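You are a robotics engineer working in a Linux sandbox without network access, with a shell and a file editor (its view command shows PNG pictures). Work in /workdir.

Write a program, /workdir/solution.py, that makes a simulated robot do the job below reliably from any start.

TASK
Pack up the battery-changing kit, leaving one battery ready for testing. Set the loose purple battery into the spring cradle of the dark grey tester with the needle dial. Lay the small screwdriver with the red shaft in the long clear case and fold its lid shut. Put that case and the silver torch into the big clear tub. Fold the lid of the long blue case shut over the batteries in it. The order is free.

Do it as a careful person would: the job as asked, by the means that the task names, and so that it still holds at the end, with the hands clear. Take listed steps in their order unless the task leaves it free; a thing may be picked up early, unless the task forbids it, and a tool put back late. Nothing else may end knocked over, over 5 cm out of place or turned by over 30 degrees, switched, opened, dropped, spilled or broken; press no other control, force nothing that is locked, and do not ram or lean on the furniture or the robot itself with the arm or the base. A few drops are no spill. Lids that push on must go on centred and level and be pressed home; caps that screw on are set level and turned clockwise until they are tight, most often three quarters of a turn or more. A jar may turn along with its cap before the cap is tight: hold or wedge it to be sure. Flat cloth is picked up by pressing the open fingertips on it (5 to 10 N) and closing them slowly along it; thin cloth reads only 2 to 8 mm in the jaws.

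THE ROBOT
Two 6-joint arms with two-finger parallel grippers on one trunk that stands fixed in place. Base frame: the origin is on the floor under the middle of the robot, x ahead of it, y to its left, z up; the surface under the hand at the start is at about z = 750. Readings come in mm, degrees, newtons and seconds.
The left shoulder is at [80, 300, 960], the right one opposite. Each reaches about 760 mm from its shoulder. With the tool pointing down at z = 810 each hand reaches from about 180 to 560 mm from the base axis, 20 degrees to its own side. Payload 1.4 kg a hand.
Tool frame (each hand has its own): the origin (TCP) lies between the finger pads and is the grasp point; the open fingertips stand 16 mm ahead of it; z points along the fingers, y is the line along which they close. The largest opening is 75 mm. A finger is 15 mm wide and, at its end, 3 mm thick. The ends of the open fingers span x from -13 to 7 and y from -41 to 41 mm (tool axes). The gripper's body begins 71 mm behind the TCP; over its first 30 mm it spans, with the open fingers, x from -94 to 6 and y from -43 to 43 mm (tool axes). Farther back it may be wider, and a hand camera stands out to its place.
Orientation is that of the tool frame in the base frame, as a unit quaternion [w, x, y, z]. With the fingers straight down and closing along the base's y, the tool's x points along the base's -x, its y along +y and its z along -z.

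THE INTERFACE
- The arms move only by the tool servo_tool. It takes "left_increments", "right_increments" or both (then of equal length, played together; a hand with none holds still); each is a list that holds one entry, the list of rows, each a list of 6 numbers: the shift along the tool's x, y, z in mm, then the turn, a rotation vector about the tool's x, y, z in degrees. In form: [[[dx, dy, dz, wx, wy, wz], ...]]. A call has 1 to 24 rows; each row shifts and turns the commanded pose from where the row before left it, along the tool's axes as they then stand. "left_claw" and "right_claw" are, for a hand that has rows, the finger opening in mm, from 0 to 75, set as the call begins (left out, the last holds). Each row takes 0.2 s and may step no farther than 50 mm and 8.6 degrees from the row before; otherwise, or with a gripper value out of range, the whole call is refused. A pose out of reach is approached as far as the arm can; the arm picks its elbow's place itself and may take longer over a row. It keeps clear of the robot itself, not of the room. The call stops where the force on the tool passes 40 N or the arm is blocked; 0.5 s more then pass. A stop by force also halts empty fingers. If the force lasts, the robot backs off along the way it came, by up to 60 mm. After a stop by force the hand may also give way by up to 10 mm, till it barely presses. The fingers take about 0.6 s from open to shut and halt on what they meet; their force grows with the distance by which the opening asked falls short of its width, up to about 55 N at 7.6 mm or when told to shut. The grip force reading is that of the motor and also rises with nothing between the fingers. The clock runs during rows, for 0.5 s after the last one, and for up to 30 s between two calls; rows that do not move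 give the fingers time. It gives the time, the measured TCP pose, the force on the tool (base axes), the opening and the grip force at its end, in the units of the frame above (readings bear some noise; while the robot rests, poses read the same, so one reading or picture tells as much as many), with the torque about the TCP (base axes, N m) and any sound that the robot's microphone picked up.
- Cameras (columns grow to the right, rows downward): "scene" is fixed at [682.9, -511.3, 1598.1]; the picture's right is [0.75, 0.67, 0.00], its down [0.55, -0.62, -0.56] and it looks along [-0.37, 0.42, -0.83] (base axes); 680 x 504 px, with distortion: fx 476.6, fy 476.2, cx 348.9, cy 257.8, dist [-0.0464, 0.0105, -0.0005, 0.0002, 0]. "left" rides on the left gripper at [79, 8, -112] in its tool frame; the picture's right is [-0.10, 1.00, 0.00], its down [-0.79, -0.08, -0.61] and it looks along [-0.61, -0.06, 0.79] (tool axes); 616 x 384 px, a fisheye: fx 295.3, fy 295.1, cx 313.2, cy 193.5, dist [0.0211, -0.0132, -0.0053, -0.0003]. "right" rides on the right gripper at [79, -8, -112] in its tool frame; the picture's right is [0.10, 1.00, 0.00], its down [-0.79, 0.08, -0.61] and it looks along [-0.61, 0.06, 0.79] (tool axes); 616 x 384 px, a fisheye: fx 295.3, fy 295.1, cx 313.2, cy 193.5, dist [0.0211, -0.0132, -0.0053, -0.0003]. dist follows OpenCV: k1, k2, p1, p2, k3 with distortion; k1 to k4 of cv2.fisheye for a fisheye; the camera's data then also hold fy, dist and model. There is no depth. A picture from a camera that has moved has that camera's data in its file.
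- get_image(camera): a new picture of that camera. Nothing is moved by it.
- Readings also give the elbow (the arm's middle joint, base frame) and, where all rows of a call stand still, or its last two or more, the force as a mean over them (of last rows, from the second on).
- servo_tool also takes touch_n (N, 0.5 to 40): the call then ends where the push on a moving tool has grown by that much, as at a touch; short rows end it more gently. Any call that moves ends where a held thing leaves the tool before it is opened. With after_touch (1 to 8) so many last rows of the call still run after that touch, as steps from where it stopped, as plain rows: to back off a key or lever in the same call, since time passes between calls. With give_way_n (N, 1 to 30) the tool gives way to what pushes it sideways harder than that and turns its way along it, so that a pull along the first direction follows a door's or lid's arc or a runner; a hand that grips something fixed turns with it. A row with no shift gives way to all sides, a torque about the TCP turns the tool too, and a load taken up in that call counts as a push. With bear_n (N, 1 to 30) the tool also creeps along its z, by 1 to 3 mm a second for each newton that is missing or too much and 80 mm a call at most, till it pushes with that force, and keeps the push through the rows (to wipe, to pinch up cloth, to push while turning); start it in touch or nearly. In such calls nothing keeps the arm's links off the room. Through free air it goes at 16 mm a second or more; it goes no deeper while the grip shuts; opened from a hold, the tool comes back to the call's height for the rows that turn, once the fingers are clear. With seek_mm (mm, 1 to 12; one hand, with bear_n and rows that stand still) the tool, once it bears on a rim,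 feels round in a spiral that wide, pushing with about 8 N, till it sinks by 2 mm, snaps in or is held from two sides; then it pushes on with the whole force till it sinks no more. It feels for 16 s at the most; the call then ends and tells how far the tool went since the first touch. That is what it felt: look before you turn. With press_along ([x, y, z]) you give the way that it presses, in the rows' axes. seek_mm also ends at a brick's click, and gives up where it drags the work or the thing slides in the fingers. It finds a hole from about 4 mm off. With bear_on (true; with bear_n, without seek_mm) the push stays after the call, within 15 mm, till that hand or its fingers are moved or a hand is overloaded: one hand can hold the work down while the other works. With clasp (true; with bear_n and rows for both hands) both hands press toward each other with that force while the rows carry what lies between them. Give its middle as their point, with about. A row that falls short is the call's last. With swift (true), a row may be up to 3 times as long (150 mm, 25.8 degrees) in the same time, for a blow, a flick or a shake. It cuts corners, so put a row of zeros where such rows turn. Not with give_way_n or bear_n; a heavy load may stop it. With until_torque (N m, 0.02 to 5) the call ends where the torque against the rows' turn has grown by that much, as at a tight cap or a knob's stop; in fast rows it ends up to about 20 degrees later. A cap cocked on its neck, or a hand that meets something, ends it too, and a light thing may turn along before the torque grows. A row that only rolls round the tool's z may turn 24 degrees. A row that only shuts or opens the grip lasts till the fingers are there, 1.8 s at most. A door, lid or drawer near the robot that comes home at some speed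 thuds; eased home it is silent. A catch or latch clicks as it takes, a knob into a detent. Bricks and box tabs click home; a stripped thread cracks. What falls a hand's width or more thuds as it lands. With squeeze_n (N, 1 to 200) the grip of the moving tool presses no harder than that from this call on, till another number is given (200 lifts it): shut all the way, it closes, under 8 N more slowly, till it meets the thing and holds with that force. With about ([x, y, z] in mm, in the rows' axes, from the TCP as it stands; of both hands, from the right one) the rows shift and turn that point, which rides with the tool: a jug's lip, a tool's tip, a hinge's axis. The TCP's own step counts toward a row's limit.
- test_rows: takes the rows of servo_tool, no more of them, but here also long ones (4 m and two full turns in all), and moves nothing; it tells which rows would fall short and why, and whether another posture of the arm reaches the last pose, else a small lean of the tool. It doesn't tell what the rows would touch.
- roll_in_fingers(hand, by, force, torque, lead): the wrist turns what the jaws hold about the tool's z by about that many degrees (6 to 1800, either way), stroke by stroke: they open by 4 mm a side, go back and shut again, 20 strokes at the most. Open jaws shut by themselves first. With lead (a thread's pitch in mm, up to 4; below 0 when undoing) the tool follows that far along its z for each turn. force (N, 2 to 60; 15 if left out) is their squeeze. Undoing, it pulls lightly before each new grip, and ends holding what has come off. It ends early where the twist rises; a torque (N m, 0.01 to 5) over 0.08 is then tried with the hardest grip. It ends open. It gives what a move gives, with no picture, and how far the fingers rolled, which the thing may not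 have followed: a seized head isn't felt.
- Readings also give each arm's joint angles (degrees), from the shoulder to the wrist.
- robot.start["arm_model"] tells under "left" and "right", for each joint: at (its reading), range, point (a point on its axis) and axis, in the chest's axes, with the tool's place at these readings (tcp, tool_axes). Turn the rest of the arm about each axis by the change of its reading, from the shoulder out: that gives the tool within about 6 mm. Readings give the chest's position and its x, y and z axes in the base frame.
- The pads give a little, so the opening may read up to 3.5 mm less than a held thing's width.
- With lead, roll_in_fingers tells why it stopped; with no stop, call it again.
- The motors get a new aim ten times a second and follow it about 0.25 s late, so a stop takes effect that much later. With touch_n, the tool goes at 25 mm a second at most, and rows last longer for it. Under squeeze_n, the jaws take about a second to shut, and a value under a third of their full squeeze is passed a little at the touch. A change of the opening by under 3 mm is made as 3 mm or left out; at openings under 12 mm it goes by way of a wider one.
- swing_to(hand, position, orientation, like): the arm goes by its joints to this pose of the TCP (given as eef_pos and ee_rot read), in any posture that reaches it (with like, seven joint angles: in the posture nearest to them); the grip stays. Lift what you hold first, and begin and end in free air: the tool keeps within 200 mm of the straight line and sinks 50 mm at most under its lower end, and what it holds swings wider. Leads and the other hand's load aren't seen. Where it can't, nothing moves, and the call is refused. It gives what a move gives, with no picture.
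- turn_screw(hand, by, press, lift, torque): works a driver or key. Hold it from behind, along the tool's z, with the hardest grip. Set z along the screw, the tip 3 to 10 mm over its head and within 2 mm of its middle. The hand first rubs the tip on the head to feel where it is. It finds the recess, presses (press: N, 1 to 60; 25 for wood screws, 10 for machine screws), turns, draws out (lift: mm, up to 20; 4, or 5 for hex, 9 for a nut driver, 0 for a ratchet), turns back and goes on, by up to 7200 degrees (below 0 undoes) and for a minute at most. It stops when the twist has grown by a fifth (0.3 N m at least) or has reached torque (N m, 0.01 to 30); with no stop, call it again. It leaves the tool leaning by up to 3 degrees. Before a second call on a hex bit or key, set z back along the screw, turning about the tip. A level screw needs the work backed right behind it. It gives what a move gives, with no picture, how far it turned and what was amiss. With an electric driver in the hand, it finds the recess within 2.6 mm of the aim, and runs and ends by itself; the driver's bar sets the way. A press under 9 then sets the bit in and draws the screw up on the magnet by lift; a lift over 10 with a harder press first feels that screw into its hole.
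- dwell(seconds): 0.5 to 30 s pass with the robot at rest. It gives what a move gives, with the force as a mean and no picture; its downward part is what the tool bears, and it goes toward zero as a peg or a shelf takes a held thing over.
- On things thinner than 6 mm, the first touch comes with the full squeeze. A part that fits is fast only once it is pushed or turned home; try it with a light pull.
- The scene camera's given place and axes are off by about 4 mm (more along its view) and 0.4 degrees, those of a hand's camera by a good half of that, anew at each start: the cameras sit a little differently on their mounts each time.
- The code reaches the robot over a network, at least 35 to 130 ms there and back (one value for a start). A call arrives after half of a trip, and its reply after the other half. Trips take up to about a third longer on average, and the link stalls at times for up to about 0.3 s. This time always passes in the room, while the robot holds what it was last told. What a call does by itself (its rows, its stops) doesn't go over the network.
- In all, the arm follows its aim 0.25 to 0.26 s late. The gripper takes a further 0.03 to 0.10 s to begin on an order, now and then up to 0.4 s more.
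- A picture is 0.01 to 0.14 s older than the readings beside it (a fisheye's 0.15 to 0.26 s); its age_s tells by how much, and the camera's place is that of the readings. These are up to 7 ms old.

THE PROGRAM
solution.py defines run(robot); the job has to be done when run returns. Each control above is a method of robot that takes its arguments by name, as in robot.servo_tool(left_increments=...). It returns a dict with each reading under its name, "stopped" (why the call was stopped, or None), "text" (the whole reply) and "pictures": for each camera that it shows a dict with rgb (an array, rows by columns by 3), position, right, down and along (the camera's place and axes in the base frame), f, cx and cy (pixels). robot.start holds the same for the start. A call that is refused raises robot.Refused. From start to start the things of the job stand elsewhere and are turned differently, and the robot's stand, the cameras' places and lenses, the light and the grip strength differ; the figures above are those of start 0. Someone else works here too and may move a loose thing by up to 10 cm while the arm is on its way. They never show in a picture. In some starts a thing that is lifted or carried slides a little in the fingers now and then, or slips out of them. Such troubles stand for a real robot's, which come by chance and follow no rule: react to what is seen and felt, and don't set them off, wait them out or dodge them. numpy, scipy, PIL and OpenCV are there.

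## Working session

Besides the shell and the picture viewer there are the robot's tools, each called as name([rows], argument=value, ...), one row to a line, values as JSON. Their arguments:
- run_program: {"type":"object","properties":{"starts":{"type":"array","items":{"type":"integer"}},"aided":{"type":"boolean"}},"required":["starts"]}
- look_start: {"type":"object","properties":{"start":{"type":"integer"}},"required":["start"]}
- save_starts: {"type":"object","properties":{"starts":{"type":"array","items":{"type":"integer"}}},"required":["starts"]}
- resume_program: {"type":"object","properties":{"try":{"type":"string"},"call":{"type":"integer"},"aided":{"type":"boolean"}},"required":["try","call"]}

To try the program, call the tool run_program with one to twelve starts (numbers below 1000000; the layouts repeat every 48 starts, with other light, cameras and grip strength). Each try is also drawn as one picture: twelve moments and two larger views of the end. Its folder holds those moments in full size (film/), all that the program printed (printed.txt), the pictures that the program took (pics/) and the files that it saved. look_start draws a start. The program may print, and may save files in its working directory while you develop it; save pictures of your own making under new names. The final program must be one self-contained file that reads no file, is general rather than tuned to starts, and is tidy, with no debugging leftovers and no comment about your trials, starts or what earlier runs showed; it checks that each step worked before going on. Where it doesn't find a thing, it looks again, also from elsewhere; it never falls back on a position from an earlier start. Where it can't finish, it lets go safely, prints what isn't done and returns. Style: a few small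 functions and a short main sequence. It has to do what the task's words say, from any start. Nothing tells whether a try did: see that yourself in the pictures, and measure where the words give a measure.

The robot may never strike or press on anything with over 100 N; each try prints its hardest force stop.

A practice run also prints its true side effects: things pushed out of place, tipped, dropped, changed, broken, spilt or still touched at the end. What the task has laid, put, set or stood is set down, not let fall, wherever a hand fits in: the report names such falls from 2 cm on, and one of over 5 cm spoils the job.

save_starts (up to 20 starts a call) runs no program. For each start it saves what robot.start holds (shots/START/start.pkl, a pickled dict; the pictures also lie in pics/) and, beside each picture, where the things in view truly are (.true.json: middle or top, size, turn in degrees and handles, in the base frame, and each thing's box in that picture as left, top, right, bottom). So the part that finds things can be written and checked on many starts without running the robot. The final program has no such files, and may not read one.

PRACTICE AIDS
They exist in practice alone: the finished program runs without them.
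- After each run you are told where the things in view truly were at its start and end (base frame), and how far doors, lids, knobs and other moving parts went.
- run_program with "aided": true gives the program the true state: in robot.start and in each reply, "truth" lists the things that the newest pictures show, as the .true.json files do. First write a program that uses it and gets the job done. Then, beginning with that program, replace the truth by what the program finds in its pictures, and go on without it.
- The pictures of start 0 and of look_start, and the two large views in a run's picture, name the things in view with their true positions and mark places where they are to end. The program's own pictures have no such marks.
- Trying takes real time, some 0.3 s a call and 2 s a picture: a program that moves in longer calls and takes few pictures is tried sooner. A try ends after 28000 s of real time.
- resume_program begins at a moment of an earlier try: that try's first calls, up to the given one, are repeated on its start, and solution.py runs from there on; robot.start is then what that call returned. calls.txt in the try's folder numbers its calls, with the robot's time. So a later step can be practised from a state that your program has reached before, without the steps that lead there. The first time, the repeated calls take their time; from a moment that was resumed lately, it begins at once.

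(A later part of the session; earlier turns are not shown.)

```bash
cd /workdir; cat src/d_room.py src/e_things.py src/f_finding.py
```

```text
# ---------------------------------------------------------------- shapes and room to move

DOWN = np.diag([-1.0, 1, -1, 1])
FREE_AIR = TABLE + 140
AMPLE = 16.0
FINGER = np.array([                 # sections along the tool's z: z, x from, x to, thickness
    (16, -5, 5, 3), (0, -21, 6, 5.5), (-20, -41, 7, 11), (-34, -60, 8, 16), (-43, -92, 9, 22), (-62, -92, 10, 22)])
FINGER_MARKS = np.array([[5.3, -39.3, 12.5], [5.3, 39.3, 12.5]])


def block(low, high, spacing=6.0):
    """Points that fill a box."""
    return lattice(*(np.linspace(a, b, int(np.ceil((b - a) / spacing)) + 1) for a, b in zip(low, high)))


def rounded_square(half_x, half_y, z, count=150):
    around = np.linspace(0, 2 * np.pi, count, endpoint=False)
    x, y = np.cos(around), np.sin(around)
    return np.c_[half_x * x, half_y * y, 0 * x] / (x ** 4 + y ** 4)[:, None] ** 0.25 + z * Z


def balls(points, radius=0.0):
    return np.c_[points, np.full(len(points), radius)]


@functools.lru_cache
def hand_shape(gap):
    """The hand as balls in the tool's frame: rows of x, y, z and radius."""
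    pieces = [[[80, 0, -118, 22], [-44, 0, -105, 34], [-82, 0, -88, 22], [-44, 0, -165, 40], [-44, 0, -235, 48]],
              balls(block((0, 0, -118), (60, 0, -118), 15), 10), balls(lattice(range(-86, 1, 12), [-36, 36], [-72]), 9),
              balls(lattice([-86, -1], [-22, -7, 7, 22], [-72]), 9)]
    for z in (14.5, 8, 0, -10, -21, -34, -52):
        back, front, thickness = (np.interp(-z, -FINGER[:, 0], FINGER[:, i]) for i in (1, 2, 3))
        xs = np.linspace(back + thickness / 3, front - thickness / 3, int((front - back) / (thickness / 2 + 6)) + 2)
        pieces.append(balls(lattice(xs, [(gap + thickness) / 2, -(gap + thickness) / 2], [z]), thickness / 2))
    return np.vstack(pieces)


def lowest(poses, shape):
    return np.min(poses[..., 2, :3] @ shape[:, :3].T - shape[:, 3], -1) + poses[..., 2, 3]


def raised(poses, shape, floor):
    """The poses, lifted as far as it takes to keep the shape above a floor."""
    poses = np.array(poses)
    poses[..., 2, 3] += np.maximum(0, floor - lowest(poses, shape))
    return poses


def leaning(chain, position, yaw, lean):
    """A pose with the fingers down, but leaning away from the arm's foot."""
    return shift(position) @ turn(lean * unit(np.cross(position - chain.points[0], Z))) @ turn(yaw * Z) @ DOWN


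class Room:
    """What a hand has to keep clear of: the table, the beam that bears the arms and the given points."""
    BEAM = np.vstack([block((160, -430, 796), (160, 430, 860)), block((60, -430, 860), (160, 430, 860), 8)])

    def __init__(self, clouds):
        self.tree = cKDTree(np.vstack([self.BEAM, *clouds]))

    def clearance(self, poses, shape):
        """For each pose, how far the shape stays from everything."""
        poses = np.array(poses)
        points = shape[:, :3] @ poses[:, :3, :3].transpose(0, 2, 1) + poses[:, None, :3, 3]
        free = np.where(shape[:, 2] < -25, points[..., 2] - TABLE, np.inf)
        for part in (shape[:, 3] <= 11, shape[:, 3] > 11):
            nearest = self.tree.query(points[:, part], distance_upper_bound=AMPLE + shape[part, 3].max(initial=0))[0]
            free[:, part] = np.minimum(free[:, part], nearest)
        return np.min(free - shape[:, 3], 1)

    def crowding(self, poses, shape):
        """For each pose, what it costs to come so close to things."""
        clearance = self.clearance(poses, shape)
        return np.where(clearance > 2, 40 / clearance.clip(2, AMPLE) - 40 / AMPLE, np.inf)


def cheapest(options, rate, budget):
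    """The best outcome of rate(option, budget left) over (cost, option) pairs, that cost added; or None."""
    best = None
    for cost, option in sorted(options, key=lambda pair: pair[0]):
        if cost + 0.3 >= budget:
            break
        outcome = rate(option, budget - cost)
        if outcome and outcome.cost + cost < budget:
            budget = outcome.cost + cost
            best = outcome._replace(cost=budget)
    return best


class Route(NamedTuple):
    """A way down from free air: its top, a pose just short of the goal, and the goal."""
    cost: float
    top: np.ndarray = None
    near: np.ndarray = None
    goal: np.ndarray = None


def route_to(chain, goal, shape, room, budget):
    """The roomiest way down to a pose, or None; its last leg runs along the fingers."""
    near, motors = goal @ shift(-32 * Z), chain.reaches(goal)
    if motors is None or chain.reaches(near) is None:
        return None
    shape = np.vstack([shape, balls([apply(inv(goal), chain.forward(motors)[1][4])], 48)])
    least = room.crowding(between(near, goal, 8), shape).max()
    outward = unit((goal[:3, 3] - chain.points[0]) * [1, 1, 0])

    def rate(bend, budget):
        top = raised(nudged(near, np.r_[-bend[0] * outward, bend[1] * np.cross(outward, Z)]), shape, FREE_AIR)
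        cost = room.crowding(between(top, near, 9), shape).max() - least if chain.may_reach(top[None])[0] else np.inf
        return Route(max(cost, 0), top, near, goal) if cost < budget and chain.reaches(top) is not None else None

    bends = (0, 0), (30, 0), (0, 12), (30, 12), (70, 0), (70, 12), (0, 24), (-30, 0)
    return cheapest([(least + 0.02 * i, bend) for i, bend in enumerate(bends)], rate, budget)


def best_route(chain, costs, goals, shape, room, budget):
    """The best route to any of an array of goals, each of which has a cost of its own."""
    likely = chain.may_reach(goals) & (costs < budget)
    if not likely.any():
        return None
    options = [(cost + crowding, (goal, crowding)) for cost, goal, crowding
               in zip(costs[likely], goals[likely], room.crowding(goals[likely], shape))]

    def rate(option, budget):
        route = route_to(chain, option[0], shape, room, budget + option[1])
        return route and route._replace(cost=route.cost - option[1])

    return cheapest(options, rate, budget)
# ---------------------------------------------------------------- what the things look like

class Paint(NamedTuple):
    """A colour: its ranges of red, blue and light, and the mix of channels in which its rim shows."""
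    low: tuple
    high: tuple
    contrast: tuple


WOOD = Paint((-0.16, -0.4, -1.3), (0.16, 0.12, 0.6), ())
CLEAR = Paint((-0.13, 0.12, -0.6), (0.0, 0.4, 0.7), (-3, -1, 4, 0))
BLUISH = Paint((-0.35, 0.15, -0.7), (-0.08, 0.55, 0.5), (-3, 0, 3, 0))
TEAL = Paint((-0.7, 0.25, -0.8), (-0.22, 0.7, 0.3), (-2, 0, 2, 0))
SILVER = Paint((-0.2, 0.24, -0.8), (-0.04, 0.48, 2), (0, 0, 0, 1.5))
PALE = SILVER._replace(contrast=(-1.5, 0, 1.5, 0))
PURPLE = Paint((0.02, 0.45, -1.3), (0.5, 1.2, 0.4), (0, -1.5, 1.5, 0))
WHITE = Paint((-0.25, 0.2, -0.2), (0.05, 0.5, 2), (0.3, 0.4, 0.3, 0))
RED = Paint((0.25, -0.15, -1.6), (2, 0.5, 0.2), (2, -2, 0, 0))
SLATE = Paint((-0.7, 0.3, -2.2), (-0.1, 1.0, -0.35), (-1, -0.5, 0.5, 0))
YELLOW = Paint((-0.1, -2, -0.8), (0.5, -0.3, 1), (1, 0.5, -1.5, 0))


def rod(*rings):
    """The rings of a round part along x, each given by its x, radius and height."""
    around = np.linspace(0, 2 * np.pi, 24, endpoint=False)
    return np.vstack([np.c_[x + 0 * around, r * np.cos(around), z + r * np.sin(around)] for x, r, z in rings])


def rod_bulk(*rings):
    """Points all over such a round part."""
    xs, radii, heights = np.transpose(rings)
    return rod(*((x, np.interp(x, xs, radii), np.interp(x, xs, heights)) for x in np.arange(xs[0], xs[-1] + 1, 6)))[::2]


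def plate(xs, ys, z, corner=0.0):
    """The rim of a level rectangle with round corners."""
    around = np.radians(np.arange(7.5, 360, 15))
    x, y = np.cos(around), np.sin(around)
    return np.c_[np.where(x > 0, xs[1] - corner, xs[0] + corner) + corner * x,
                 np.where(y > 0, ys[1] - corner, ys[0] + corner) + corner * y, z + 0 * x]


class Kind(NamedTuple):
    """A kind of thing: convex parts with their paints, and points that fill it.

    Its frame stands on the table under its middle, with x along its length.
    """
    parts: list
    bulk: np.ndarray


def hinge(width, height, angle):
    """The pose of a case's lid, turned open about the upper edge of its +y side."""
    return shift([0, width / 2, height]) @ turn(-angle * X) @ shift([0, -width / 2, -height])


def case_kind(paint, length, width, height, angle):
    xs, ys = np.array([-length, length]) / 2, np.array([-width, width]) / 2
    inset, lid = np.array([3, -3]), hinge(width, height, angle)
    tray = np.vstack([plate(xs + inset, ys + inset, 0, 4), plate(xs, ys, height, 6)])
    cover = apply(lid, np.vstack([plate(xs, ys, height, 6), plate(xs + inset / 2, ys + inset / 2, height + 7, 5)]))
    edge = apply(lid, lattice(xs + 2 * inset, [ys[0], ys[0] + 3], [height, height + 7]))
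    parts = [(tray, paint), (cover, paint), (edge, paint)] if angle else [(np.vstack([tray, cover]), paint)]
    walls = block((xs[0], ys[0], 0), (xs[1], ys[1], height))
    walls = walls[(abs(walls[:, 0]) > xs[1] - 1) | (abs(walls[:, 1]) > ys[1] - 1)]
    return Kind(parts, np.vstack([walls, apply(lid, block((xs[0], ys[0], height), (xs[1], ys[1], height + 7), 7))]))


BATTERY = Kind([(rod((-25, 7, 7), (9.5, 7, 7)), PURPLE), (rod((9.3, 7, 7), (22.3, 7, 7)), PALE)],
               rod_bulk((-24, 7, 7), (24, 7, 7)))
TESTER = Kind([(np.vstack([plate((-42.2, 36.4), (-13, 89.3), z, 2) for z in (0, 22.4)]), SLATE),
               (plate((-34.8, 29), (43, 81.7), 22.7), WHITE),
               (np.vstack([plate((-9.6, 3.6), (17.4, 30.6), z, 6.6) for z in (23, 27)]), YELLOW)],
              np.vstack([block((-43, 14, 0), (37, 90, 22.5)), block((-43, -14, 0), (-32, 14, 22.5)),
                         block((26, -14, 0), (37, 14, 24)), plate((-9.6, 3.6), (17.4, 30.6), 27, 6.6)]))
SCREWDRIVER = Kind([(rod((-64, 6, 6.5), (12, 6, 6.5)), CLEAR), (rod((13, 2.5, 6.5), (56, 2.3, 6.5)), RED)],
                   rod_bulk((-69, 6.5, 6.5), (12, 6.5, 6.5), (15, 3, 6.5), (69, 3, 6.5)))
TORCH = Kind([(rod((-81, 14, 14), (26, 15, 19.5)), SILVER),
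              (rod((26, 15, 19.5), (44, 21, 20.5), (83, 21.7, 22)), SILVER)],
             rod_bulk((-84, 14, 14), (26, 15, 19.5), (44, 21, 21), (84, 22, 22)))
TUB = Kind([(np.vstack([rounded_square(129.4, 132.4, z, 48) for z in (103, 111)] + [rounded_square(108, 111.3, 8, 48)]), BLUISH),
            (rounded_square(69.6, 72, 6, 48), BLUISH)],
           np.vstack([rounded_square(103 + z / 6.5, 107 + z / 6.5, z) for z in range(8, 117, 6)] +
                     [rounded_square(128 + out, 132 + out, z) for out in (0, 6) for z in (104, 110, 116)]))
CLEAR_SIZE, BLUE_SIZE = (212, 68, 19), (200, 74, 20)
CLEAR_OPEN, CLEAR_SHUT = (case_kind(CLEAR, *CLEAR_SIZE, angle) for angle in (95, 0))
BLUE_OPEN, BLUE_SHUT = (case_kind(TEAL, *BLUE_SIZE, angle) for angle in (90, 0))
# ---------------------------------------------------------------- finding things

FLAT = np.eye(6)[[0, 1, 5]]


class Sighting(NamedTuple):
    """A fitted pose, the share of the visible outline that agrees with it, and how much was visible."""
    pose: np.ndarray
    agreement: float
    visible: float


def outline(view, pose, corners, count=64):
    """Points, in the thing's frame, that go round a convex part as the view sees it."""
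    rays = apply(pose, corners) - view.pose[:3, 3]
    along = rays.mean(0) / norm(rays.mean(0))
    across = np.linalg.svd(along[None])[2][1:]
    flat = 1000 * rays @ across.T / (rays @ along)[:, None]
    order = cv2.convexHull(np.float32(flat), returnPoints=False).ravel()
    order = np.append(order, order[0])
    length = np.r_[0, np.cumsum(norm(np.diff(flat[order], axis=0), axis=1))]
    stations = np.linspace(0, length[-1], count, endpoint=False)
    return np.transpose([np.interp(stations, length, column) for column in corners[order].T])


def edge_offsets(view, pose, part, freedoms, reach):
    """For the visible points of a part's outline: how far out the picture's edge lies (pixels, nan
    where there is none), and how the point moves outward with each freedom of the pose."""
    points = outline(view, pose, part[0])
    pixels, *moved = view.project(np.array([apply(pose @ step_pose(step), points) for step in [np.zeros(6), *freedoms]]))
    normals = (np.roll(pixels, 1, 0) - np.roll(pixels, -1, 0))[:, ::-1] * [1, -1]
    normals *= np.sign(np.sum(normals * (pixels - pixels.mean(0)))) / (norm(normals, axis=1, keepdims=True) + 1e-9)
    steps = np.arange(-reach - 1.5, reach + 1.6, 0.5)
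    lines = pixels[:, None] + steps[:, None] * normals[:, None]
    beside = normals[:, None, ::-1] * [1, -1]
    values = np.mean([sample(view.channels, lines + side * beside) for side in (-1, 0, 1)], 0) @ part[1].contrast
    falls = sum(values[:, i:i - 6] - values[:, 6 - i:len(steps) - i] for i in (0, 1, 2)) / 2.5
    clear = sample(view.clear, lines) > 0.9
    falls *= clear[:, :-6] & clear[:, 6:]
    best = 1 + np.argmax((np.minimum(falls, 0.3 + falls / 4) * (1 - (steps[3:-3] / reach) ** 2 / 2))[:, 1:-1], 1)
    before, peak, after = (falls[np.arange(len(best)), best + i] for i in (-1, 0, 1))
    offsets = np.where(peak > 0.12, steps[best + 3] + np.clip(peak_offset(before, peak, after), -1, 1) / 2, np.nan)
    seen = clear[:, abs(steps) < 2.6].all(1)
    return offsets[seen], np.sum((np.array(moved) - pixels) * normals, 2).T[seen]


def fit_outline(kind, pose, views, freedoms=FLAT, reaches=(8, 5, 3, 3)):
    """Moves the pose till the parts' outlines lie on the pictures' edges."""
    for reach in reaches:
        found = [edge_offsets(view, pose, part, freedoms, reach) for view in views for part in kind.parts]
        offsets, slopes = (np.concatenate(column) for column in zip(*found))
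        good, change = np.isfinite(offsets), np.zeros(len(freedoms))
        for tolerance in np.geomspace(reach, reach / 4, 5):
            weighted = slopes[good].T / (1 + ((offsets[good] - slopes[good] @ change) / tolerance) ** 2) ** 2
            change = np.linalg.solve(weighted @ slopes[good] + 0.1 * np.eye(len(change)), weighted @ offsets[good])
        pose = pose @ step_pose(change @ freedoms)
    agreeing = np.sum(abs(offsets - slopes @ change) < 1.5)
    return Sighting(pose, agreeing / max(len(offsets), 1), len(offsets) / 64 / len(kind.parts))


def paint_map(views, paint, cells):
    """For each point, the share of the views in which it shows the paint."""
    hits, looks = 0, 0.3
    for view in views:
        painted = cv2.inRange(view.tints, paint.low, paint.high) / np.float32(255)
        both = sample(np.dstack([painted * view.clear, view.clear]), view.project(cells))
        hits, looks = hits + both[..., 0], looks + both[..., 1]
    return hits / looks


def stencil(corners, yaw, cell):
    """A filter that answers to a part's footprint with nothing of its paint round it."""
    gap = 1 + int(np.ptp(corners[:, 2]) / 6 / cell)
    half = int(norm(corners[:, :2], axis=1).max() / cell) + 2 * gap + 4
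    footprint = apply(turn(yaw * Z), corners)[:, 1::-1] / cell + half
    inside = cv2.fillConvexPoly(np.zeros((2 * half + 1,) * 2, np.float32),
                                cv2.convexHull(np.int32(footprint * 16)), 1, shift=4)
    ring = cv2.dilate(inside, np.ones((4 * gap + 5,) * 2)) - cv2.dilate(inside, np.ones((2 * gap + 1,) * 2))
    return inside / inside.sum() - ring / ring.sum()


def likely_poses(kind, views, area, base, count=4, cell=3.0):
    """The poses at which the parts' paints stand out best."""
    xs, ys = (np.arange(low, high, cell) for low, high in zip(*area))
    yaws = np.arange(0, 360, 6)
    scores = np.zeros((len(yaws), len(xs), len(ys)), np.float32)
    for corners, paint in kind.parts:
        shown = paint_map(views, paint, lattice(xs, ys, [base + corners[:, 2].mean()]).reshape(len(xs), -1, 3))
        scores += [cv2.filter2D(shown, -1, stencil(corners, yaw, cell), borderType=cv2.BORDER_REPLICATE) for yaw in yaws]
    span = int(np.ptp(kind.bulk[:, 1]) / 4 / cell) + 2
    for _ in range(count):
        k, i, j = np.unravel_index(scores.argmax(), scores.shape)
        if scores[k, i, j] > 0.15 * len(kind.parts):
            yield shift([xs[i], ys[j], base]) @ turn(yaws[k] * Z)
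        scores[np.arange(k - 4, k + 5) % len(yaws), max(i - span, 0):i + span + 1, max(j - span, 0):j + span + 1] = 0


def search(kind, views, area, base, hints=()):
    """The best sighting of a kind of thing that lies at one of the hinted poses or else within the area."""
    best = Sighting(np.eye(4), 0, 0)
    for pose in itertools.chain(hints, likely_poses(kind, views, area, base)):
        nearest = sorted(views, key=lambda view: (sample(view.clear, view.project(pose[None, :3, 3]))[0] < 1,
                                                  norm(view.pose[:3, 3] - pose[:3, 3])))
        sighting = fit_outline(kind, pose, nearest[:4])
        if sighting.visible > 0.3 and sighting.agreement > best.agreement + (0.05 if hints else 0):
            best = sighting
        if hints and best.agreement > 0.88:
            break
    return best


def work_area(views):
    """The part of the table in which things may lie, from its near edge on."""
    xs = np.arange(150, 400, 3.0)
    wood = paint_map(views, WOOD, lattice(xs, np.arange(-500, 500, 10), [TABLE]).reshape(len(xs), -1, 3)).mean(1)
    edge = xs[np.argmax(wood > 0.5 * wood.max())]
    return np.array([[edge, -720], [edge + 600, 620]])
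```

```bash
cd /workdir; cat src/g_arm.py src/h_bench.py src/i_carry.py
```

```text
# ---------------------------------------------------------------- moving an arm

class Arm:
    """Moves one hand to true poses, making up for the friction in its soft joints."""
    FRICTION = np.array([0.12, 0.6, 0.45, 0.3, 0.3, 0.3])       # degrees that a joint trails its aim

    def __init__(self, robot, side):
        self.robot, self.side, self.chain = robot, side, Chain(robot.start, side)
        self.note(robot.start)
        self.aim = self.motors
        self.way_out = [shift(40 * Z) @ self.pose]
        self.take(None)

    def take(self, thing, hold=None):
        self.held, self.hold, self.load = thing, hold, thing.as_load(hold) if thing else np.zeros((0, 4))

    def inward(self, pose):
        """The level direction from a pose to the arm's foot."""
        return unit((self.chain.points[0] - pose[:3, 3]) * [1, 1, 0])

    def note(self, reply):
        w, *xyz = reply[f"{self.side}_ee_rot"]
        pose = frame(Rotation.from_quat([*xyz, w]).as_matrix().T, reply[f"{self.side}_eef_pos"])
        self.motors = self.chain.inverse(pose, np.array(reply[f"{self.side}_joint angles"])[self.chain.used])[0]
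        self.gap, self.force = reply[f"{self.side}_finger_gap"], np.array(reply[f"{self.side}_contact_force"])
        self.reply = reply

    @property
    def links(self):
        return self.motors + self.chain.sag(self.motors) - self.chain.PLAY * np.tanh((self.aim - self.motors) / 0.1)

    @property
    def pose(self):
        return self.chain.true_pose(self.links, self.chain.errors)

    def rows(self, start, end):
        step = inv(self.chain.forward(start)[0]) @ self.chain.forward(end)[0]
        if norm(step[:3, 3]) < 49 and norm(angles(step)) < 8.5:
            return [np.r_[step[:3, 3], angles(step)].tolist()]
        return self.rows(start, (start + end) / 2) + self.rows((start + end) / 2, end)

    def send(self, aims, claw=None, **options):
        rows = [row for start, end in zip([self.aim, *aims], aims) for row in self.rows(start, end)]
        if claw is not None:
            options[f"{self.side}_claw"] = float(claw)
        for first in range(0, len(rows), 24):
            self.note(self.robot.servo_tool(**{f"{self.side}_increments": [rows[first:first + 24]]}, **options))
            if self.reply["stopped"]:
                self.aim = self.motors
                raise Trouble(f"the {self.side} arm stopped: {self.reply['stopped']}")
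        self.aim = aims[-1]

    def drive(self, targets, rest=0, **options):
        """Takes the motors through the targets, aiming ahead of them by their friction."""
        lag, aims = np.clip(self.aim - self.motors, -2 * self.FRICTION, 2 * self.FRICTION), []
        for start, end in zip([self.motors, *targets], targets):
            lag = np.clip(lag + 4 * (end - start), np.minimum(lag, -self.FRICTION), np.maximum(lag, self.FRICTION))
            aims.append(end + lag)
        self.send(aims + aims[-1:] * rest, **options)

    def follow(self, poses, **options):
        targets = [self.motors]
        for pose in poses:
            targets.append(self.chain.motors_for(pose, targets[-1])[0])
        self.drive(targets[1:], **options)

    def slide(self, goal, pace=20, **options):
        """Goes straight to a pose; pace is the length of a row."""
        self.follow(between(self.pose, goal, pace), **options)

    def settle(self, goal, tolerance=1.2, tries=4):
        """Corrects what is left of the way to a pose, and gives the miss that remains."""
        for _ in range(tries):
            miss = difference(goal, self.pose)
            if norm(miss[:3]) < tolerance and norm(miss[3:]) < 1.2:
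                break
            self.follow([goal])
        return norm(difference(goal, self.pose)[:3])

    def swing(self, end, **options):
        """Goes through free air to the motors' angles, lifting the shoulder on the way if the hand would dip."""
        self.withdraw()
        shape = np.vstack([hand_shape(75), self.load])

        def path(shares, lift):
            return self.motors + np.outer(shares, end - self.motors) - np.outer(np.sin(np.pi * shares), [0, lift, 0, 0, 0, 0])

        for lift in range(0, 30, 3):
            poses = [self.chain.true_pose(q + self.chain.sag(q), self.chain.errors) for q in path(np.linspace(0, 1, 11), lift)]
            heights = [lowest(pose, shape) for pose in poses]
            if min(heights) > min(FREE_AIR, heights[0], heights[-1]) - 5:
                break
        steps = np.array([difference(*pair) for pair in zip(poses, poses[1:])])
        count = int(10 * max(norm(steps[:, :3], axis=1).max() / 42, norm(steps[:, 3:], axis=1).max() / 8)) + 1
        paces = np.cumsum([0.4] + [1] * count + [0.4])
        self.drive(path(paces / paces[-1], lift), rest=2, **options)
        if abs(end - self.motors).max() > 6:
            raise Trouble(f"the {self.side} arm fell short of a pose")

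    def withdraw(self, **options):
        """Goes back up to free air the way it came down."""
        if self.way_out:
            stations, self.way_out = [self.pose] + self.way_out, []
            self.follow([pose for leg, pace in zip(zip(stations, stations[1:]), (12, 25, 25)) for pose in between(*leg, pace)], **options)

    def set_jaws(self, opening, **options):
        self.send([self.aim], claw=opening, **options)
# ---------------------------------------------------------------- the bench: both arms and the things

class Grasp(NamedTuple):
    """How a thing is taken across its length."""
    stations: tuple     # where along it
    height: float       # of the gripped line above its underside
    depth: float        # how far ahead of the TCP that line lies
    width: float
    opening: float      # of the jaws as they come down round it
    release: float      # of the jaws as they let it go
    rolls: tuple        # how far the hand may lean sideways as it picks


class Thing:
    def __init__(self, name, kind, sure, grasp=None):
        self.name, self.kind, self.sure, self.grasp = name, kind, sure, grasp
        self.pose, self.base = None, TABLE

    def find(self, views, area, hints=()):
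        """Takes over the best sighting if it is sure enough, and tells whether it was."""
        sighting = search(self.kind, views, area, self.base, hints)
        if sighting.agreement >= self.sure:
            self.pose = sighting.pose
        return sighting.agreement >= self.sure

    def surroundings(self):
        reach = 115 + np.ptp(self.kind.bulk[:, 0]) / 2
        return self.pose[:2, 3] - reach, self.pose[:2, 3] + reach

    def points(self):
        return apply(self.pose, self.kind.bulk)

    def as_load(self, hold):
        """Its shape in the frame of the tool that holds it."""
        corners = np.vstack([part[0] for part in self.kind.parts])
        return balls(apply(hold @ shift(-self.grasp.height * Z), np.vstack([corners[::3], self.kind.bulk[::13]])))


class Bench:
    LOOKOUTS = np.array([           # joint angles from which either hand overlooks its half of the table
        (8, 5, 105, 84, 90, 0), (48, 22, 84, 80, 80, 25), (25, 36, 64, 72, 100, -15),
        (3, 24, 86, 52, 90, -65), (-20, 16, 94, 78, 84, 5)])
    PARKED = np.array([-68, 21, 90, 68, 90, 0])

    def __init__(self, robot):
        self.robot, self.arms = robot, [Arm(robot, side) for side in ("left", "right")]
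        self.screwdriver = Thing("screwdriver", SCREWDRIVER, 0.5, Grasp((-15, -40), 6.5, 11, 13, 28, 23, (0, 10, 20)))
        self.torch = Thing("torch", TORCH, 0.4, Grasp((-20, -45, 5), 17, 3, 30, 46, 38, (0, 12, 24)))
        self.battery = Thing("battery", BATTERY, 0.55, Grasp((-3,), 7, 12, 14, 25, 19, (0, 10, 20, 30)))
        self.clear_case = Thing("clear case", CLEAR_OPEN, 0.5, Grasp((0, -28, 28), 14, 5, 68, 75, 75, (0,)))
        self.blue_case = Thing("blue case", BLUE_OPEN, 0.5)
        self.tester = Thing("tester", TESTER, 0.55)
        self.tub = Thing("tub", TUB, 0.45)
        self.things = [value for value in vars(self).values() if isinstance(value, Thing)]
        self.calibration = self.area = self.at_work = None

    def survey(self):
        """Shows the table to both hands' cameras, calibrates the arms on these pictures and finds the things."""
        views = []
        for arm in self.arms[::-1]:
            own = [View(self.robot.start["pictures"][arm.side], arm.chain, arm.links)]
            for lookout in self.LOOKOUTS:
                arm.swing(lookout)
                own.append(self.picture(arm))
            arm.swing(self.PARKED)
            find_fingertips(arm.chain, own)
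            views += own
        views.append(self.picture())
        self.calibration = Calibration([arm.chain for arm in self.arms], views)
        self.area = work_area(views)
        for thing in self.things:
            thing.find(views, self.area)

    def use(self, arm):
        """Gets the other arm out of the way."""
        if self.at_work not in (arm, None):
            self.at_work.swing(self.PARKED)
        self.at_work = arm

    def picture(self, arm=None):
        camera = arm.side if arm else "scene"
        picture = self.robot.get_image(camera=camera)["pictures"][camera]
        if not arm:
            return View(picture)
        arm.motors = arm.chain.inverse(camera_pose(picture) @ inv(arm.chain.mount), arm.motors)[0]
        return View(picture, arm.chain, arm.links, arm.gap)

    def look(self, arm=None):
        view = self.picture(arm)
        self.calibration.add(view)
        return view

    def confirm(self, thing, view):
        """Checks that a thing is still about where it was, and gives the small correction of its pose."""
        before, points = thing.pose, thing.points()
        if not thing.find([view], thing.surroundings(), [before]):
            raise Trouble(f"the {thing.name} is not to be seen where it was")
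        if norm(thing.points() - points, axis=1).max() > 15:
            raise Trouble(f"the {thing.name} has been moved")
        return thing.pose @ inv(before)

    def room(self, *without):
        return Room([thing.points() for thing in self.things if thing.pose is not None and thing not in without])
# ---------------------------------------------------------------- planning to pick and place

BUDGET = 45
VIA_TABLE = Route(9)        # stands for laying a thing down somewhere else first


class Plan(NamedTuple):
    """A hold is the pose, in the tool's frame, of the line along which a thing is gripped."""
    cost: float
    arm: Arm
    hold: np.ndarray
    route: Route


class Detour(NamedTuple):
    cost: float
    plan: Plan
    pose: np.ndarray


class Spots(NamedTuple):
    """Where a thing may be laid: (cost, pose) pairs, the height of the floor there, and the room round it.

    sequel is a pose that the thing is to be brought to from there.
    """
    poses: list
    floor: float
    room: Room
    sequel: np.ndarray = None


def both_ways(values):
    return np.unique([sign * value for value in values for sign in (1, -1)])


def holds(grasp):
    """The ways to hold a thing, as (cost, hold) pairs."""
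    return [(abs(x - grasp.stations[0]) / 20 + (pitch / 20) ** 2,
             shift(grasp.depth * Z) @ inv(shift(x * X) @ turn(pitch * Y) @ turn(flip * Z) @ DOWN))
            for x in grasp.stations for flip in (0, 180) for pitch in both_ways((0, 11, 22, 32, 42))]


def tools_at(thing, poses, hold, rolls):
    """The tool's poses with the held thing at each of the poses and the hand leaning sideways by each roll."""
    leans = np.array([shift(thing.grasp.height * Z) @ turn(roll * X) @ inv(hold) for roll in rolls])
    return (np.array(poses)[:, None] @ leans).reshape(-1, 4, 4)


def pick_route(arm, thing, pose, hold, room, budget):
    rolls = both_ways(thing.grasp.rolls)
    goals = raised(tools_at(thing, [pose], hold, rolls), hand_shape(thing.grasp.width + 2), pose[2, 3] + 1)
    return best_route(arm.chain, (rolls / 12) ** 2, goals, hand_shape(thing.grasp.opening), room, budget)


def place_route(arm, thing, hold, spots, budget):
    hand, load = hand_shape(thing.grasp.release), thing.as_load(hold)
    rolls = both_ways((0, 10, 19, 27, 36) if any(thing.grasp.rolls) else (0, 10, 19, 27))
    costs, poses = zip(*spots.poses)
    costs = np.add.outer(costs, (rolls / (25 if any(thing.grasp.rolls) else 13)) ** 2).ravel()
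    goals = raised(tools_at(thing, poses, hold, rolls), np.vstack([hand, load]), spots.floor)
    if spots.sequel is not None:
        ends = tools_at(thing, [spots.sequel], hold, rolls)
        costs += np.where(arm.chain.may_reach(shift(-8 * arm.inward(ends[0])) @ ends),
                          spots.room.crowding(ends, hand[hand[:, 2] < -5]), np.inf)
    brushing = load + 0.07 * (load.mean(0) - load)
    return best_route(arm.chain, costs, goals, np.vstack([hand, brushing]), spots.room, budget)


def plan_carry(bench, thing, spots, budget=BUDGET, detour=VIA_TABLE):
    """The best arm, hold and way to pick a thing up so that it can be laid on one of the spots."""
    room = bench.room(thing)

    def rate(option, budget):
        arm, hold = option
        pick = pick_route(arm, thing, thing.pose, hold, room, budget) or detour
        place = pick and place_route(arm, thing, hold, spots, budget - pick.cost)
        return place and Plan(pick.cost + place.cost, arm, hold, pick)

    return cheapest([(cost, (arm, hold)) for arm in bench.arms for cost, hold in holds(thing.grasp)], rate, budget)


def plan_detour(bench, thing, plan):
    """A plan to lay a thing where the plan's arm can take it with the plan's hold, and that spot."""
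    room, (edge, _), shape = bench.room(thing), bench.area[0], balls(thing.kind.bulk[::7], 10)
    poses = np.array([flat_pose(*where) for where in lattice(edge + np.arange(60, 400, 40), np.arange(-120, 330, 40), np.arange(0, 360, 20))])
    poses = poses[plan.arm.chain.may_reach(shift(-25 * plan.arm.inward(thing.pose)) @ tools_at(thing, poses, plan.hold, [0]))]
    costs = room.crowding(poses, shape) + [norm(difference(pose, thing.pose) / [150, 150, 150, 90, 90, 90]) for pose in poses]

    def rate(pose, budget):
        pick = pick_route(plan.arm, thing, pose, plan.hold, room, budget)
        first = pick and plan_carry(bench, thing, Spots([(0, pose)], TABLE, room), budget - pick.cost, None)
        return first and Detour(first.cost + pick.cost, first, pose)

    return cheapest([(costs[i], poses[i]) for i in np.argsort(costs)[:40]], rate, BUDGET)


# ---------------------------------------------------------------- picking and placing

def approach(bench, arm, thing, route, close_look=True, **options):
    """Goes down a route till just short of its goal, looking at the thing that it leads to; gives the corrected goal."""
    bench.use(arm)
    arm.swing(arm.chain.motors_for(route.top)[0], **options)
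    change = bench.confirm(thing, bench.look(arm)) if thing else np.eye(4)
    arm.way_out = [route.top]
    arm.slide(change @ route.near, rest=2)
    if close_look:
        change = bench.confirm(thing, bench.look(arm)) @ change
    arm.way_out = [change @ route.near, route.top]
    arm.settle(change @ route.near, tolerance=2)
    return change @ route.goal


def pick(bench, thing, plan):
    arm, grasp = plan.arm, thing.grasp
    goal = approach(bench, arm, thing, plan.route, claw=grasp.opening)
    arm.slide(goal, pace=8)
    arm.settle(goal)
    arm.set_jaws(0, squeeze_n=30)
    if not grasp.width - 5 < arm.gap < grasp.width + 3:
        arm.set_jaws(grasp.opening)
        raise Trouble(f"the jaws missed the {thing.name}")
    line = inv(arm.pose) @ thing.pose @ shift(grasp.height * Z)
    along, across = unit(line[:3, 0] * [1, 0, 1]), np.sign(line[1, 1]) * Y
    arm.take(thing, frame([along, across, np.cross(along, across)], line[:3, 3] * [1, 0, 1]))
    arm.way_out = [shift(20 * Z) @ arm.pose] + arm.way_out[1:]
    arm.withdraw()


def let_go(arm, base):
    """Opens the jaws and notes where the thing now lies."""
    thing, line = arm.held, arm.pose @ arm.hold
    arm.set_jaws(thing.grasp.release)
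    arm.take(None)
    thing.pose, thing.base = shift([*line[:2, 3], base]) @ turn(heading(line[:3, 0]) * Z), base


def put_down(bench, arm, spots, target=None, close_look=False):
    thing = arm.held
    route = place_route(arm, thing, arm.hold, spots, np.inf)
    if not route:
        raise Trouble(f"there is no way to lay the {thing.name} down as it is held")
    goal = approach(bench, arm, target, route, close_look)
    arm.slide(goal, pace=8)
    arm.settle(goal, tolerance=2, tries=2)
    let_go(arm, spots.floor)
    arm.withdraw(rest=2)
    if not thing.find([bench.look(arm)], thing.surroundings(), [thing.pose]):
        raise Trouble(f"the {thing.name} is not to be seen where it was laid")


def take_up(bench, thing, spots):
    """Gets a thing into a hand that can lay it on one of the spots, and gives that hand's arm."""
    for arm in bench.arms:
        if arm.held is thing:
            return arm
    plan = plan_carry(bench, thing, spots)
    if plan and plan.route.goal is None:
        detour = plan_detour(bench, thing, plan)
        if detour:
            pick(bench, thing, detour.plan)
            put_down(bench, detour.plan.arm, Spots([(0, detour.pose)], TABLE, bench.room(thing)))
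        plan = plan_carry(bench, thing, spots, detour=None)
    if not plan:
        raise Trouble(f"neither hand can take the {thing.name} to its place")
    pick(bench, thing, plan)
    return plan.arm
```

```bash
cd /workdir; cat src/j_steps.py src/k_main.py src/z_dev.py build.py dev.py
```

```text
# ---------------------------------------------------------------- the steps of the job

CASE_FLOOR, TUB_FLOOR, CRADLE_FLOOR, RAILS = TABLE + 4, TABLE + 7, TABLE + 10, TABLE + 13.5


def either_end(pose):
    return [pose, pose @ turn(180 * Z)]


def stow_screwdriver(bench):
    screwdriver, case = bench.screwdriver, bench.clear_case
    spots = Spots([(cost, pose) for cost, y in ((0, -8), (0.7, -14)) for pose in either_end(case.pose @ shift([0, y, 4]))],
                  CASE_FLOOR, bench.room(screwdriver))
    put_down(bench, take_up(bench, screwdriver, spots), spots, case, close_look=True)
    if np.any(abs(apply(inv(case.pose), screwdriver.points())[:, :2]) > [106, 34]):
        raise Trouble("the screwdriver does not lie in the clear case")
    bench.things.remove(screwdriver)


class Stroke(NamedTuple):
    """A route to behind an open lid, and the poses that lead from there down onto the shut lid."""
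    cost: float
    arm: Arm
    route: Route
    arc: np.ndarray


def plan_stroke(bench, case, size):
    _, width, height = size
    tips = np.array([apply(case.pose @ hinge(width, height, angle), [0, 13 - width / 2, height + 10])
                     for angle in np.linspace(120, 0, 13)])
    hand, room, others = hand_shape(0), bench.room(), bench.room(case)

    def rate(option, budget):
        arm, yaw, lean = option
        bearing = heading(tips[6] - arm.chain.points[0])
        arc = np.array([shift(tip) for tip in tips - tips[6]]) @ leaning(arm.chain, tips[6], bearing + yaw, lean) @ shift(-15 * Z)
        if any(arm.chain.reaches(pose) is None for pose in arc[::4]):
            return None
        cost = others.crowding(arc, hand).max()
        route = route_to(arm.chain, arc[0], hand, room, budget - cost)
        return route and Stroke(cost + route.cost, arm, route, arc)

    return cheapest([((lean / 15) ** 2 + abs(yaw) / 100, (arm, yaw, lean)) for arm in bench.arms
                     for yaw in both_ways((0, 35, 70, 100)) for lean in (0, 10, 20, 30, 40)], rate, BUDGET)


def shut_lid(bench, case, size, shut):
    stroke = plan_stroke(bench, case, size)
    if not stroke:
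        raise Trouble(f"neither hand can get behind the lid of the {case.name}")
    arm = stroke.arm
    arc = approach(bench, arm, case, stroke.route, close_look=False, claw=0) @ inv(stroke.arc[0]) @ stroke.arc
    arm.slide(arc[0], pace=12)
    arm.way_out = [shift(FREE_AIR * Z - lowest(arc[-1], hand_shape(0)) * Z) @ arc[-1]]
    arm.follow(arc[1:])
    for depth in (6, 12, 18):
        arm.follow([shift(-depth * Z) @ arc[-1]], rest=1)
    arm.way_out = [shift(30 * Z) @ arc[-1], stroke.route.top]
    arm.withdraw(rest=2)
    case.kind = shut
    bench.confirm(case, bench.look(arm))


def shut_clear_case(bench):
    shut_lid(bench, bench.clear_case, CLEAR_SIZE, CLEAR_SHUT)


def shut_blue_case(bench):
    shut_lid(bench, bench.blue_case, BLUE_SIZE, BLUE_SHUT)


def case_spots(bench, side):
    poses = either_end(bench.tub.pose @ turn(side * Z) @ shift([0, -24, 7]))
    return Spots([(0, pose) for pose in poses], TUB_FLOOR, bench.room(bench.clear_case))


def torch_spots(bench, case_pose):
    """Places on the tub's floor beside a case that has the given pose."""
    case, tub = bench.clear_case, bench.tub
    side = min(range(0, 360, 90), key=lambda side: apply(inv(tub.pose @ turn(side * Z)), case_pose[:3, 3])[1])
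    poses = [(abs(x) / 30, pose) for x in (-14, 0, 14) for y in (42, 52, 60)
             for pose in either_end(tub.pose @ turn(side * Z) @ shift([x, y, 7]))]
    others = [thing.points() for thing in bench.things if thing not in (case, bench.torch) and thing.pose is not None]
    return Spots(poses, TUB_FLOOR, Room(others + [apply(case_pose, case.kind.bulk)]))


class Side(NamedTuple):
    cost: float
    angle: float


def stow_case(bench):
    def rate(side, budget):
        spots = case_spots(bench, side)
        first = plan_carry(bench, bench.clear_case, spots, budget)
        second = first and plan_carry(bench, bench.torch, torch_spots(bench, spots.poses[0][1]), budget - first.cost)
        return second and Side(first.cost + second.cost, side)

    side = cheapest([(0, side) for side in range(0, 360, 90)], rate, 2 * BUDGET)
    if not side:
        raise Trouble("neither hand reaches into the tub")
    spots = case_spots(bench, side.angle)
    put_down(bench, take_up(bench, bench.clear_case, spots), spots, bench.tub)


def stow_torch(bench):
    spots = torch_spots(bench, bench.clear_case.pose)
    put_down(bench, take_up(bench, bench.torch, spots), spots, bench.tub)


def in_cradle(tester, x, z, tilt):
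    """The battery's pose with the middle of its minus end at x and z and its plus end raised by tilt."""
    return tester.pose @ shift([x, 0, z]) @ turn(-tilt * Y) @ shift([25, 0, -7])


def load_battery(bench):
    battery, tester = bench.battery, bench.tester
    entry = in_cradle(tester, -15, 20.5, 20)
    spots = Spots([(0, entry)], CRADLE_FLOOR, bench.room(battery), in_cradle(tester, -26, 19, 0))
    arm = take_up(bench, battery, spots)
    route = place_route(arm, battery, arm.hold, spots, np.inf)
    if not route:
        raise Trouble("there is no way to set the battery in as it is held")
    goal = approach(bench, arm, tester, route)
    grip = inv(in_cradle(tester, -15, 20.5, 20)) @ goal
    arm.slide(goal, pace=8)
    arm.settle(goal, tolerance=1)
    bench.look(arm)
    arm.slide(in_cradle(tester, -27, 20.5, 20) @ grip, pace=3)
    arm.settle(in_cradle(tester, -27, 20.5, 20) @ grip, tries=2)
    bench.look(arm)
    level = raised(in_cradle(tester, -26.5, 17, 0) @ grip, hand_shape(14), RAILS - 1)
    arm.follow(between(in_cradle(tester, -27, 20.5, 20) @ grip, level, 2, 4))
    arm.settle(level, tries=2)
    bench.look(arm)
    let_go(arm, CRADLE_FLOOR)
    arm.slide(level @ shift(-32 * Z), pace=8, rest=2)
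    bench.look(arm)
    arm.set_jaws(0)
    top = shift(apply(tester.pose, [3, 0, 24]) - apply(level, 15 * Z)) @ level
    arm.slide(shift(10 * Z) @ top, pace=10)
    arm.settle(shift(10 * Z) @ top)
    arm.slide(shift(-7 * Z) @ top, pace=4, rest=2)
    arm.slide(level @ shift(-32 * Z), pace=10, rest=2, claw=40)
    bench.look(arm)
    arm.withdraw()
# ---------------------------------------------------------------- the job

def attempt(bench, step, tries=3):
    """Takes a step, beginning it anew after trouble, and tells whether it got done."""
    for _ in range(tries):
        try:
            step(bench)
            return True
        except Trouble as trouble:
            print(f"{step.__name__}: {trouble}")
    return False


STEPS = [stow_screwdriver, shut_clear_case, load_battery, stow_case, stow_torch, shut_blue_case]


def run(robot):
    bench = Bench(robot)
    bench.survey()
    for step in STEPS:
        attempt(bench, step)
# ---- dev hooks
import pickle, time, traceback, os
np.set_printoptions(precision=1, suppress=True, linewidth=220)
LOG, SHOTS, CALLS = open("log.txt", "w"), [], [0]
_print = print
def say(*a): _print(*a, file=LOG, flush=True)
def print(*a): _print(*a); say("!!", *a)
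def short(p): return "(%.1f %.1f %.1f)" % tuple(p[:3, 3])
class Spy:
    def __init__(s, robot): s.r, s.start, s.Refused, s.truth, s.t = robot, robot.start, robot.Refused, None, 0
    def __getattr__(s, n):
        def f(**k):
            r = getattr(s.r, n)(**k); CALLS[0] += 1; s.truth = r.get("truth", s.truth); s.t = r.get("t", s.t); return r
        return f
def wrap(owner, name, after):
    d = owner if isinstance(owner, dict) else None
    old = d[name] if d is not None else getattr(owner, name)
    def new(*a, **k):
        t = time.process_time(); r = old(*a, **k); after(r, time.process_time() - t, *a, **k); return r
    new.__name__ = name
    if d is not None: d[name] = new
    else: setattr(owner, name, new)
_note = Arm.note
def note(s, reply):
    _note(s, reply)
    if hasattr(s, "aim"):
        extra = [l for l in reply["text"].splitlines() if not l.startswith(("left_", "right_", "t:", "chest", "truth")) and l.strip()]
        p = s.pose
        say("  #%d t%.1f %s" % (CALLS[0], reply["t"], s.side[0]), short(p), "z", p[:3, 2] * 100, "F", s.force, "gap", s.gap, reply[s.side + "_gripper_force"], " | ".join(extra)[:300])
Arm.note = note
wrap(Arm, "settle", lambda r, t, s, goal, **k: say("   settled", difference(s.pose, goal), "lag", (s.aim - s.motors).round(2)))
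def _shot(v, t, b, arm=None):
    SHOTS.append(dict(view=v, call=CALLS[0], side=arm and arm.side, truth=b.robot.truth, gap=arm and arm.gap, held=arm and arm.held and arm.held.name, hold=arm and arm.hold,
                      things={x.name: x.pose for x in b.things}))
    for old in SHOTS[:-1]: freeze(old, keep=True)
def freeze(d, keep=False):
    v = d.get("view")
    if v is not None:
        d.update(lens=v.lens, pose=v.pose, links=v.links, own=v.own_error, errors=v.chain and v.chain.errors.copy())
        if not keep or v.grain is not None: d.pop("view")
wrap(Bench, "picture", _shot)
wrap(Bench, "look", lambda v, t, b, arm=None: say("   look %d (#%d) own" % (len(SHOTS) - 1, CALLS[0]), v.own_error.round(2).tolist(), "matches", sum(len(m) for k, m in b.calibration.matches.items() if v in k), "%.1fs" % t))
wrap(globals(), "search", lambda r, t, kind, views, area, base, hints=(): say("   search", [n for n, k in globals().items() if k is kind][:1], short(r.pose), "yaw %.1f agree %.2f vis %.1f" % (heading(r.pose[:3, 0]), r.agreement, r.visible), "moved", difference(r.pose, hints[0])[[0, 1, 5]] if len(hints) else "", "%.1fs" % t))
def _route(r): return "NONE" if not r else "cost %.1f" % r.cost + ("" if r.goal is None else " goal " + short(r.goal) + " x %s z %s" % (r.goal[:3, 0] * 100, r.goal[:3, 2] * 100))
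_approach = approach
def approach(bench, arm, thing, route, *a, **k):
    say(" approach", arm.side, thing and thing.name, "holding", arm.held and arm.held.name, _route(route)); return _approach(bench, arm, thing, route, *a, **k)
def save_state(bench, name):
    robot = bench.robot; C = bench.calibration
    ix = {v: i for i, v in enumerate(C.views)}
    state = dict(call=CALLS[0], chains=[vars(a.chain) for a in bench.arms],
                 arms=[dict(aim=a.aim, way_out=a.way_out, held=a.held and a.held.name, hold=a.hold) for a in bench.arms],
                 views=[(v.lens, v.chain and C.chains.index(v.chain), v.links, v.own_error, v.pose, np.packbits(v.clear > 0)) for v in C.views], n=len(C.survey),
                 matches={(ix[a], ix[b]): m for (a, b), m in C.matches.items()}, area=bench.area, at_work=bench.at_work and bench.at_work.side,
                 things={t.name: (t.pose, t.base, [n for n, k in globals().items() if k is t.kind][0]) for t in bench.things})
    pickle.dump(state, open("state_%s.pkl" % name, "wb")); say("== state", name, "at call", CALLS[0])
def load_state(robot, path):
    st = pickle.load(open(path, "rb")); CALLS[0] = st["call"]
    bench = Bench.__new__(Bench); _init = Chain.__init__
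    chains = dict(zip(("left", "right"), st["chains"]))
    Chain.__init__ = lambda s, start, side: vars(s).update(chains[side])
    bench.__init__(robot); Chain.__init__ = _init
    bench.things = [t for t in bench.things if t.name in st["things"]]
    for t in bench.things: t.pose, t.base, k = st["things"][t.name]; t.kind = globals()[k]
    for a, d in zip(bench.arms, st["arms"]):
        a.aim, a.way_out = d["aim"], d["way_out"]; a.take(next((t for t in bench.things if t.name == d["held"]), None), d["hold"])
    C = bench.calibration = Calibration.__new__(Calibration); C.chains = [a.chain for a in bench.arms]; C.views = []
    for lens, c, links, own, pose, clear in st["views"]:
        v = View(lens); v.chain, v.links, v.own_error, v.pose = None if c is None else C.chains[c], links, own, pose
        v.clear = np.float32(np.unpackbits(clear)[:v.red.size].reshape(v.red.shape)); map_grain(v); C.views.append(v)
    C.survey = C.views[:st["n"]]; C.matches = {(C.views[i], C.views[j]): m for (i, j), m in st["matches"].items()}
    bench.area = st["area"]; bench.at_work = next((a for a in bench.arms if a.side == st["at_work"]), None)
    return bench
_attempt = attempt
def attempt(bench, step, *a, **k):
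    if DEV.get("states"): save_state(bench, step.__name__)
    say("==", step.__name__, "t", bench.robot.t, "call", CALLS[0]); return _attempt(bench, step, *a, **k)
_run = run
def run(robot):
    robot = Spy(robot)
    try:
        if DEV.get("steps"):
            if DEV.get("resume"): bench = load_state(robot, DEV["resume"])
            else: bench = Bench(robot); bench.survey()
            for name in DEV["steps"]: attempt(bench, globals()[name], DEV.get("tries", 2))
        else: _run(robot)
    except Exception: print(traceback.format_exc())
    finally:
        for d in SHOTS: freeze(d)
        pickle.dump((robot.start, SHOTS), open("shots.pkl", "wb")); say("end t", robot.t, "cpu", time.process_time())
import glob,sys
parts=[open(f).read().strip('\n') for f in sorted(glob.glob('/workdir/src/[a-y]_*.py'))]
s='\n\n\n'.join(parts)+'\n'
if sys.argv[1:]!=['final']: s+='\n\nDEV = %s\n'%(sys.argv[1] if sys.argv[1:] else '{}')+open('/workdir/src/z_dev.py').read()
open('/workdir/solution.py','w').write(s); compile(s,'solution.py','exec'); print(s.count('\n'),'lines')
import glob,pickle,time,sys,json
for f in sorted(glob.glob('/workdir/src/[a-y]_*.py')): exec(compile(open(f).read(),f,'exec'))
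from mont import mont
np.set_printoptions(precision=2,suppress=True,linewidth=200)
def bright(i,g=0.7): return np.clip(255*(i/255.)**g,0,255).astype(np.uint8)[...,::-1].copy()
def old_views(run):
    st,sc,log=pickle.load(open(run+'/log.pkl','rb'))
    ch={h:Chain(st,h) for h in ('left','right')}; V=[View(sc['pictures']['scene'])]
    for h,r,p,c in log:
        k=ch[h]; q,_=k.inverse(camera_pose(p)@inv(k.mount),np.array(r[h+'_joint angles'])[k.used]); qc,_=k.inverse(c,q)
        V.append(View(p,k,q+k.sag(q)-k.PLAY*np.tanh((qc-q)/0.1))); V[-1].q=q; V[-1].lag=qc-q
    return st,list(ch.values()),V
import geo
from tr import truth,start
def onplane(v,uv,z): return geo.onplane(v.lens,v.pose,uv,z)
def button(v,c):
    uv=v.project(np.array(c,float)); H,W=v.red.shape
    if not(10<uv[0]<W-10 and 10<uv[1]<H-10): return None
    m=((v.blue<-0.45)&(v.light>-0.5)).astype(np.uint8); n,l,s,ce=cv2.connectedComponentsWithStats(m)
    ok=[i for i in range(1,n) if s[i,4]>6 and norm(onplane(v,ce[i],c[2])-c)<40]
    if not ok: return None
    i=max(ok,key=lambda i:-v.blue[l==i].min())
    return (onplane(v,ce[i],c[2]-1)-c)[:2]
def calibrated(run):
    st,ch,V=old_views(run); [find_fingertips(k,[v for v in V if v.chain is k][:6]) for k in ch]; C=Calibration(ch,V); return st,ch,V,C
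def plane(v,F,xs,ys,z,img=None):
    P=apply(F,lattice(xs,ys,[z])).reshape(len(xs),len(ys),3)
    return sample(v.rgb if img is None else img,v.project(P))
def loadposes(f):
    V=[]
    for l,p in pickle.load(open(f,'rb')): V.append(View(l)); V[-1].pose=p
    return V
def gridded(img,xs,ys,every=5,k=1,lab=10):
    img=np.ascontiguousarray(img); o=img.copy()
    for i,x in enumerate(xs):
        if abs(x/every-round(x/every))<1e-4:
            cv2.line(o,(0,i*k),(o.shape[1],i*k),(0,255,0),1)
            if round(x)%lab==0: cv2.putText(img,'%d'%round(x),(0,i*k+4),0,0.4,(0,255,255),1); cv2.putText(o,'%d'%round(x),(0,i*k+4),0,0.4,(0,255,255),1)
    for j,y in enumerate(ys):
        if abs(y/every-round(y/every))<1e-4:
            cv2.line(o,(j*k,0),(j*k,o.shape[0]),(0,255,0),1)
            if round(y)%lab==0: cv2.putText(img,'%d'%round(y),(j*k-8,10),0,0.4,(0,255,255),1); cv2.putText(o,'%d'%round(y),(j*k-8,10),0,0.4,(0,255,255),1)
    return cv2.addWeighted(img,0.85,o,0.15,0)
def tomo(V,F,axis,along,us,zs,ch=lambda v:np.log(v.rgb.mean(2)+5)):
    acc=0;cnt=0
    for v in V:
        P=lattice(us,along,zs).reshape(len(us),len(along),len(zs),3) if axis=='y' else lattice(along,us,zs).reshape(len(along),len(us),len(zs),3).transpose(1,0,2,3)
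        g=sample(ch(v),v.project(apply(F,P)),np.nan); g=np.nanmedian(g,1).astype(np.float32)
        gz,gu=np.gradient(g.T); e=np.hypot(gu,gz)/abs(us[1]-us[0]); ok=np.isfinite(e); acc=acc+np.sqrt(np.nan_to_num(e)); cnt=cnt+ok
    a=acc/np.maximum(cnt,1); return cv2.cvtColor(np.clip((a-np.percentile(a,5))/(a.max()-np.percentile(a,5))*255,0,255).astype(np.uint8),cv2.COLOR_GRAY2BGR)
def loadviews(run,f):
    st=pickle.load(open(run+'/log.pkl','rb')); ch={h:Chain(st[0],h) for h in ('left','right')}; L=pickle.load(open(f,'rb')); V=[]
    for (l,p),h in zip(L,[None]+[e[0] for e in st[2]]): V.append(View(l,ch.get(h))); V[-1].pose=p
    return V
KINDS={'doubtful battery':BATTERY,'tester cradle':TESTER,'small screwdriver':SCREWDRIVER,'torch':TORCH,'clear plastic tub':TUB,'clear case':CLEAR_OPEN,'blue case':BLUE_OPEN}
def truepose(t): return flat_pose(*t.get('centre',t.get('top'))[:2],t['yaw'])
def drawn(v,kind,pose,size=200,k=3,im=None):
    c=v.project(apply(pose,kind.bulk.mean(0))); P=np.vstack([v.project(apply(pose,outline(v,pose,p[0],96))) for p in kind.parts])
    lo,hi=P.min(0),P.max(0); c=(lo+hi)/2; k=size/(max(hi-lo)+16)
    M=np.array([[k,0,size/2-k*c[0]],[0,k,size/2-k*c[1]]]); im=cv2.warpAffine(bright(v.rgb*(0.6+0.4*v.clear[...,None])),M,(size,size),flags=cv2.INTER_CUBIC)
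    for p in P@M[:,:2].T+M[:,2]: cv2.circle(im,tuple(np.int32(p*16)),12,(0,255,0),-1,cv2.LINE_AA,4)
    return im
```

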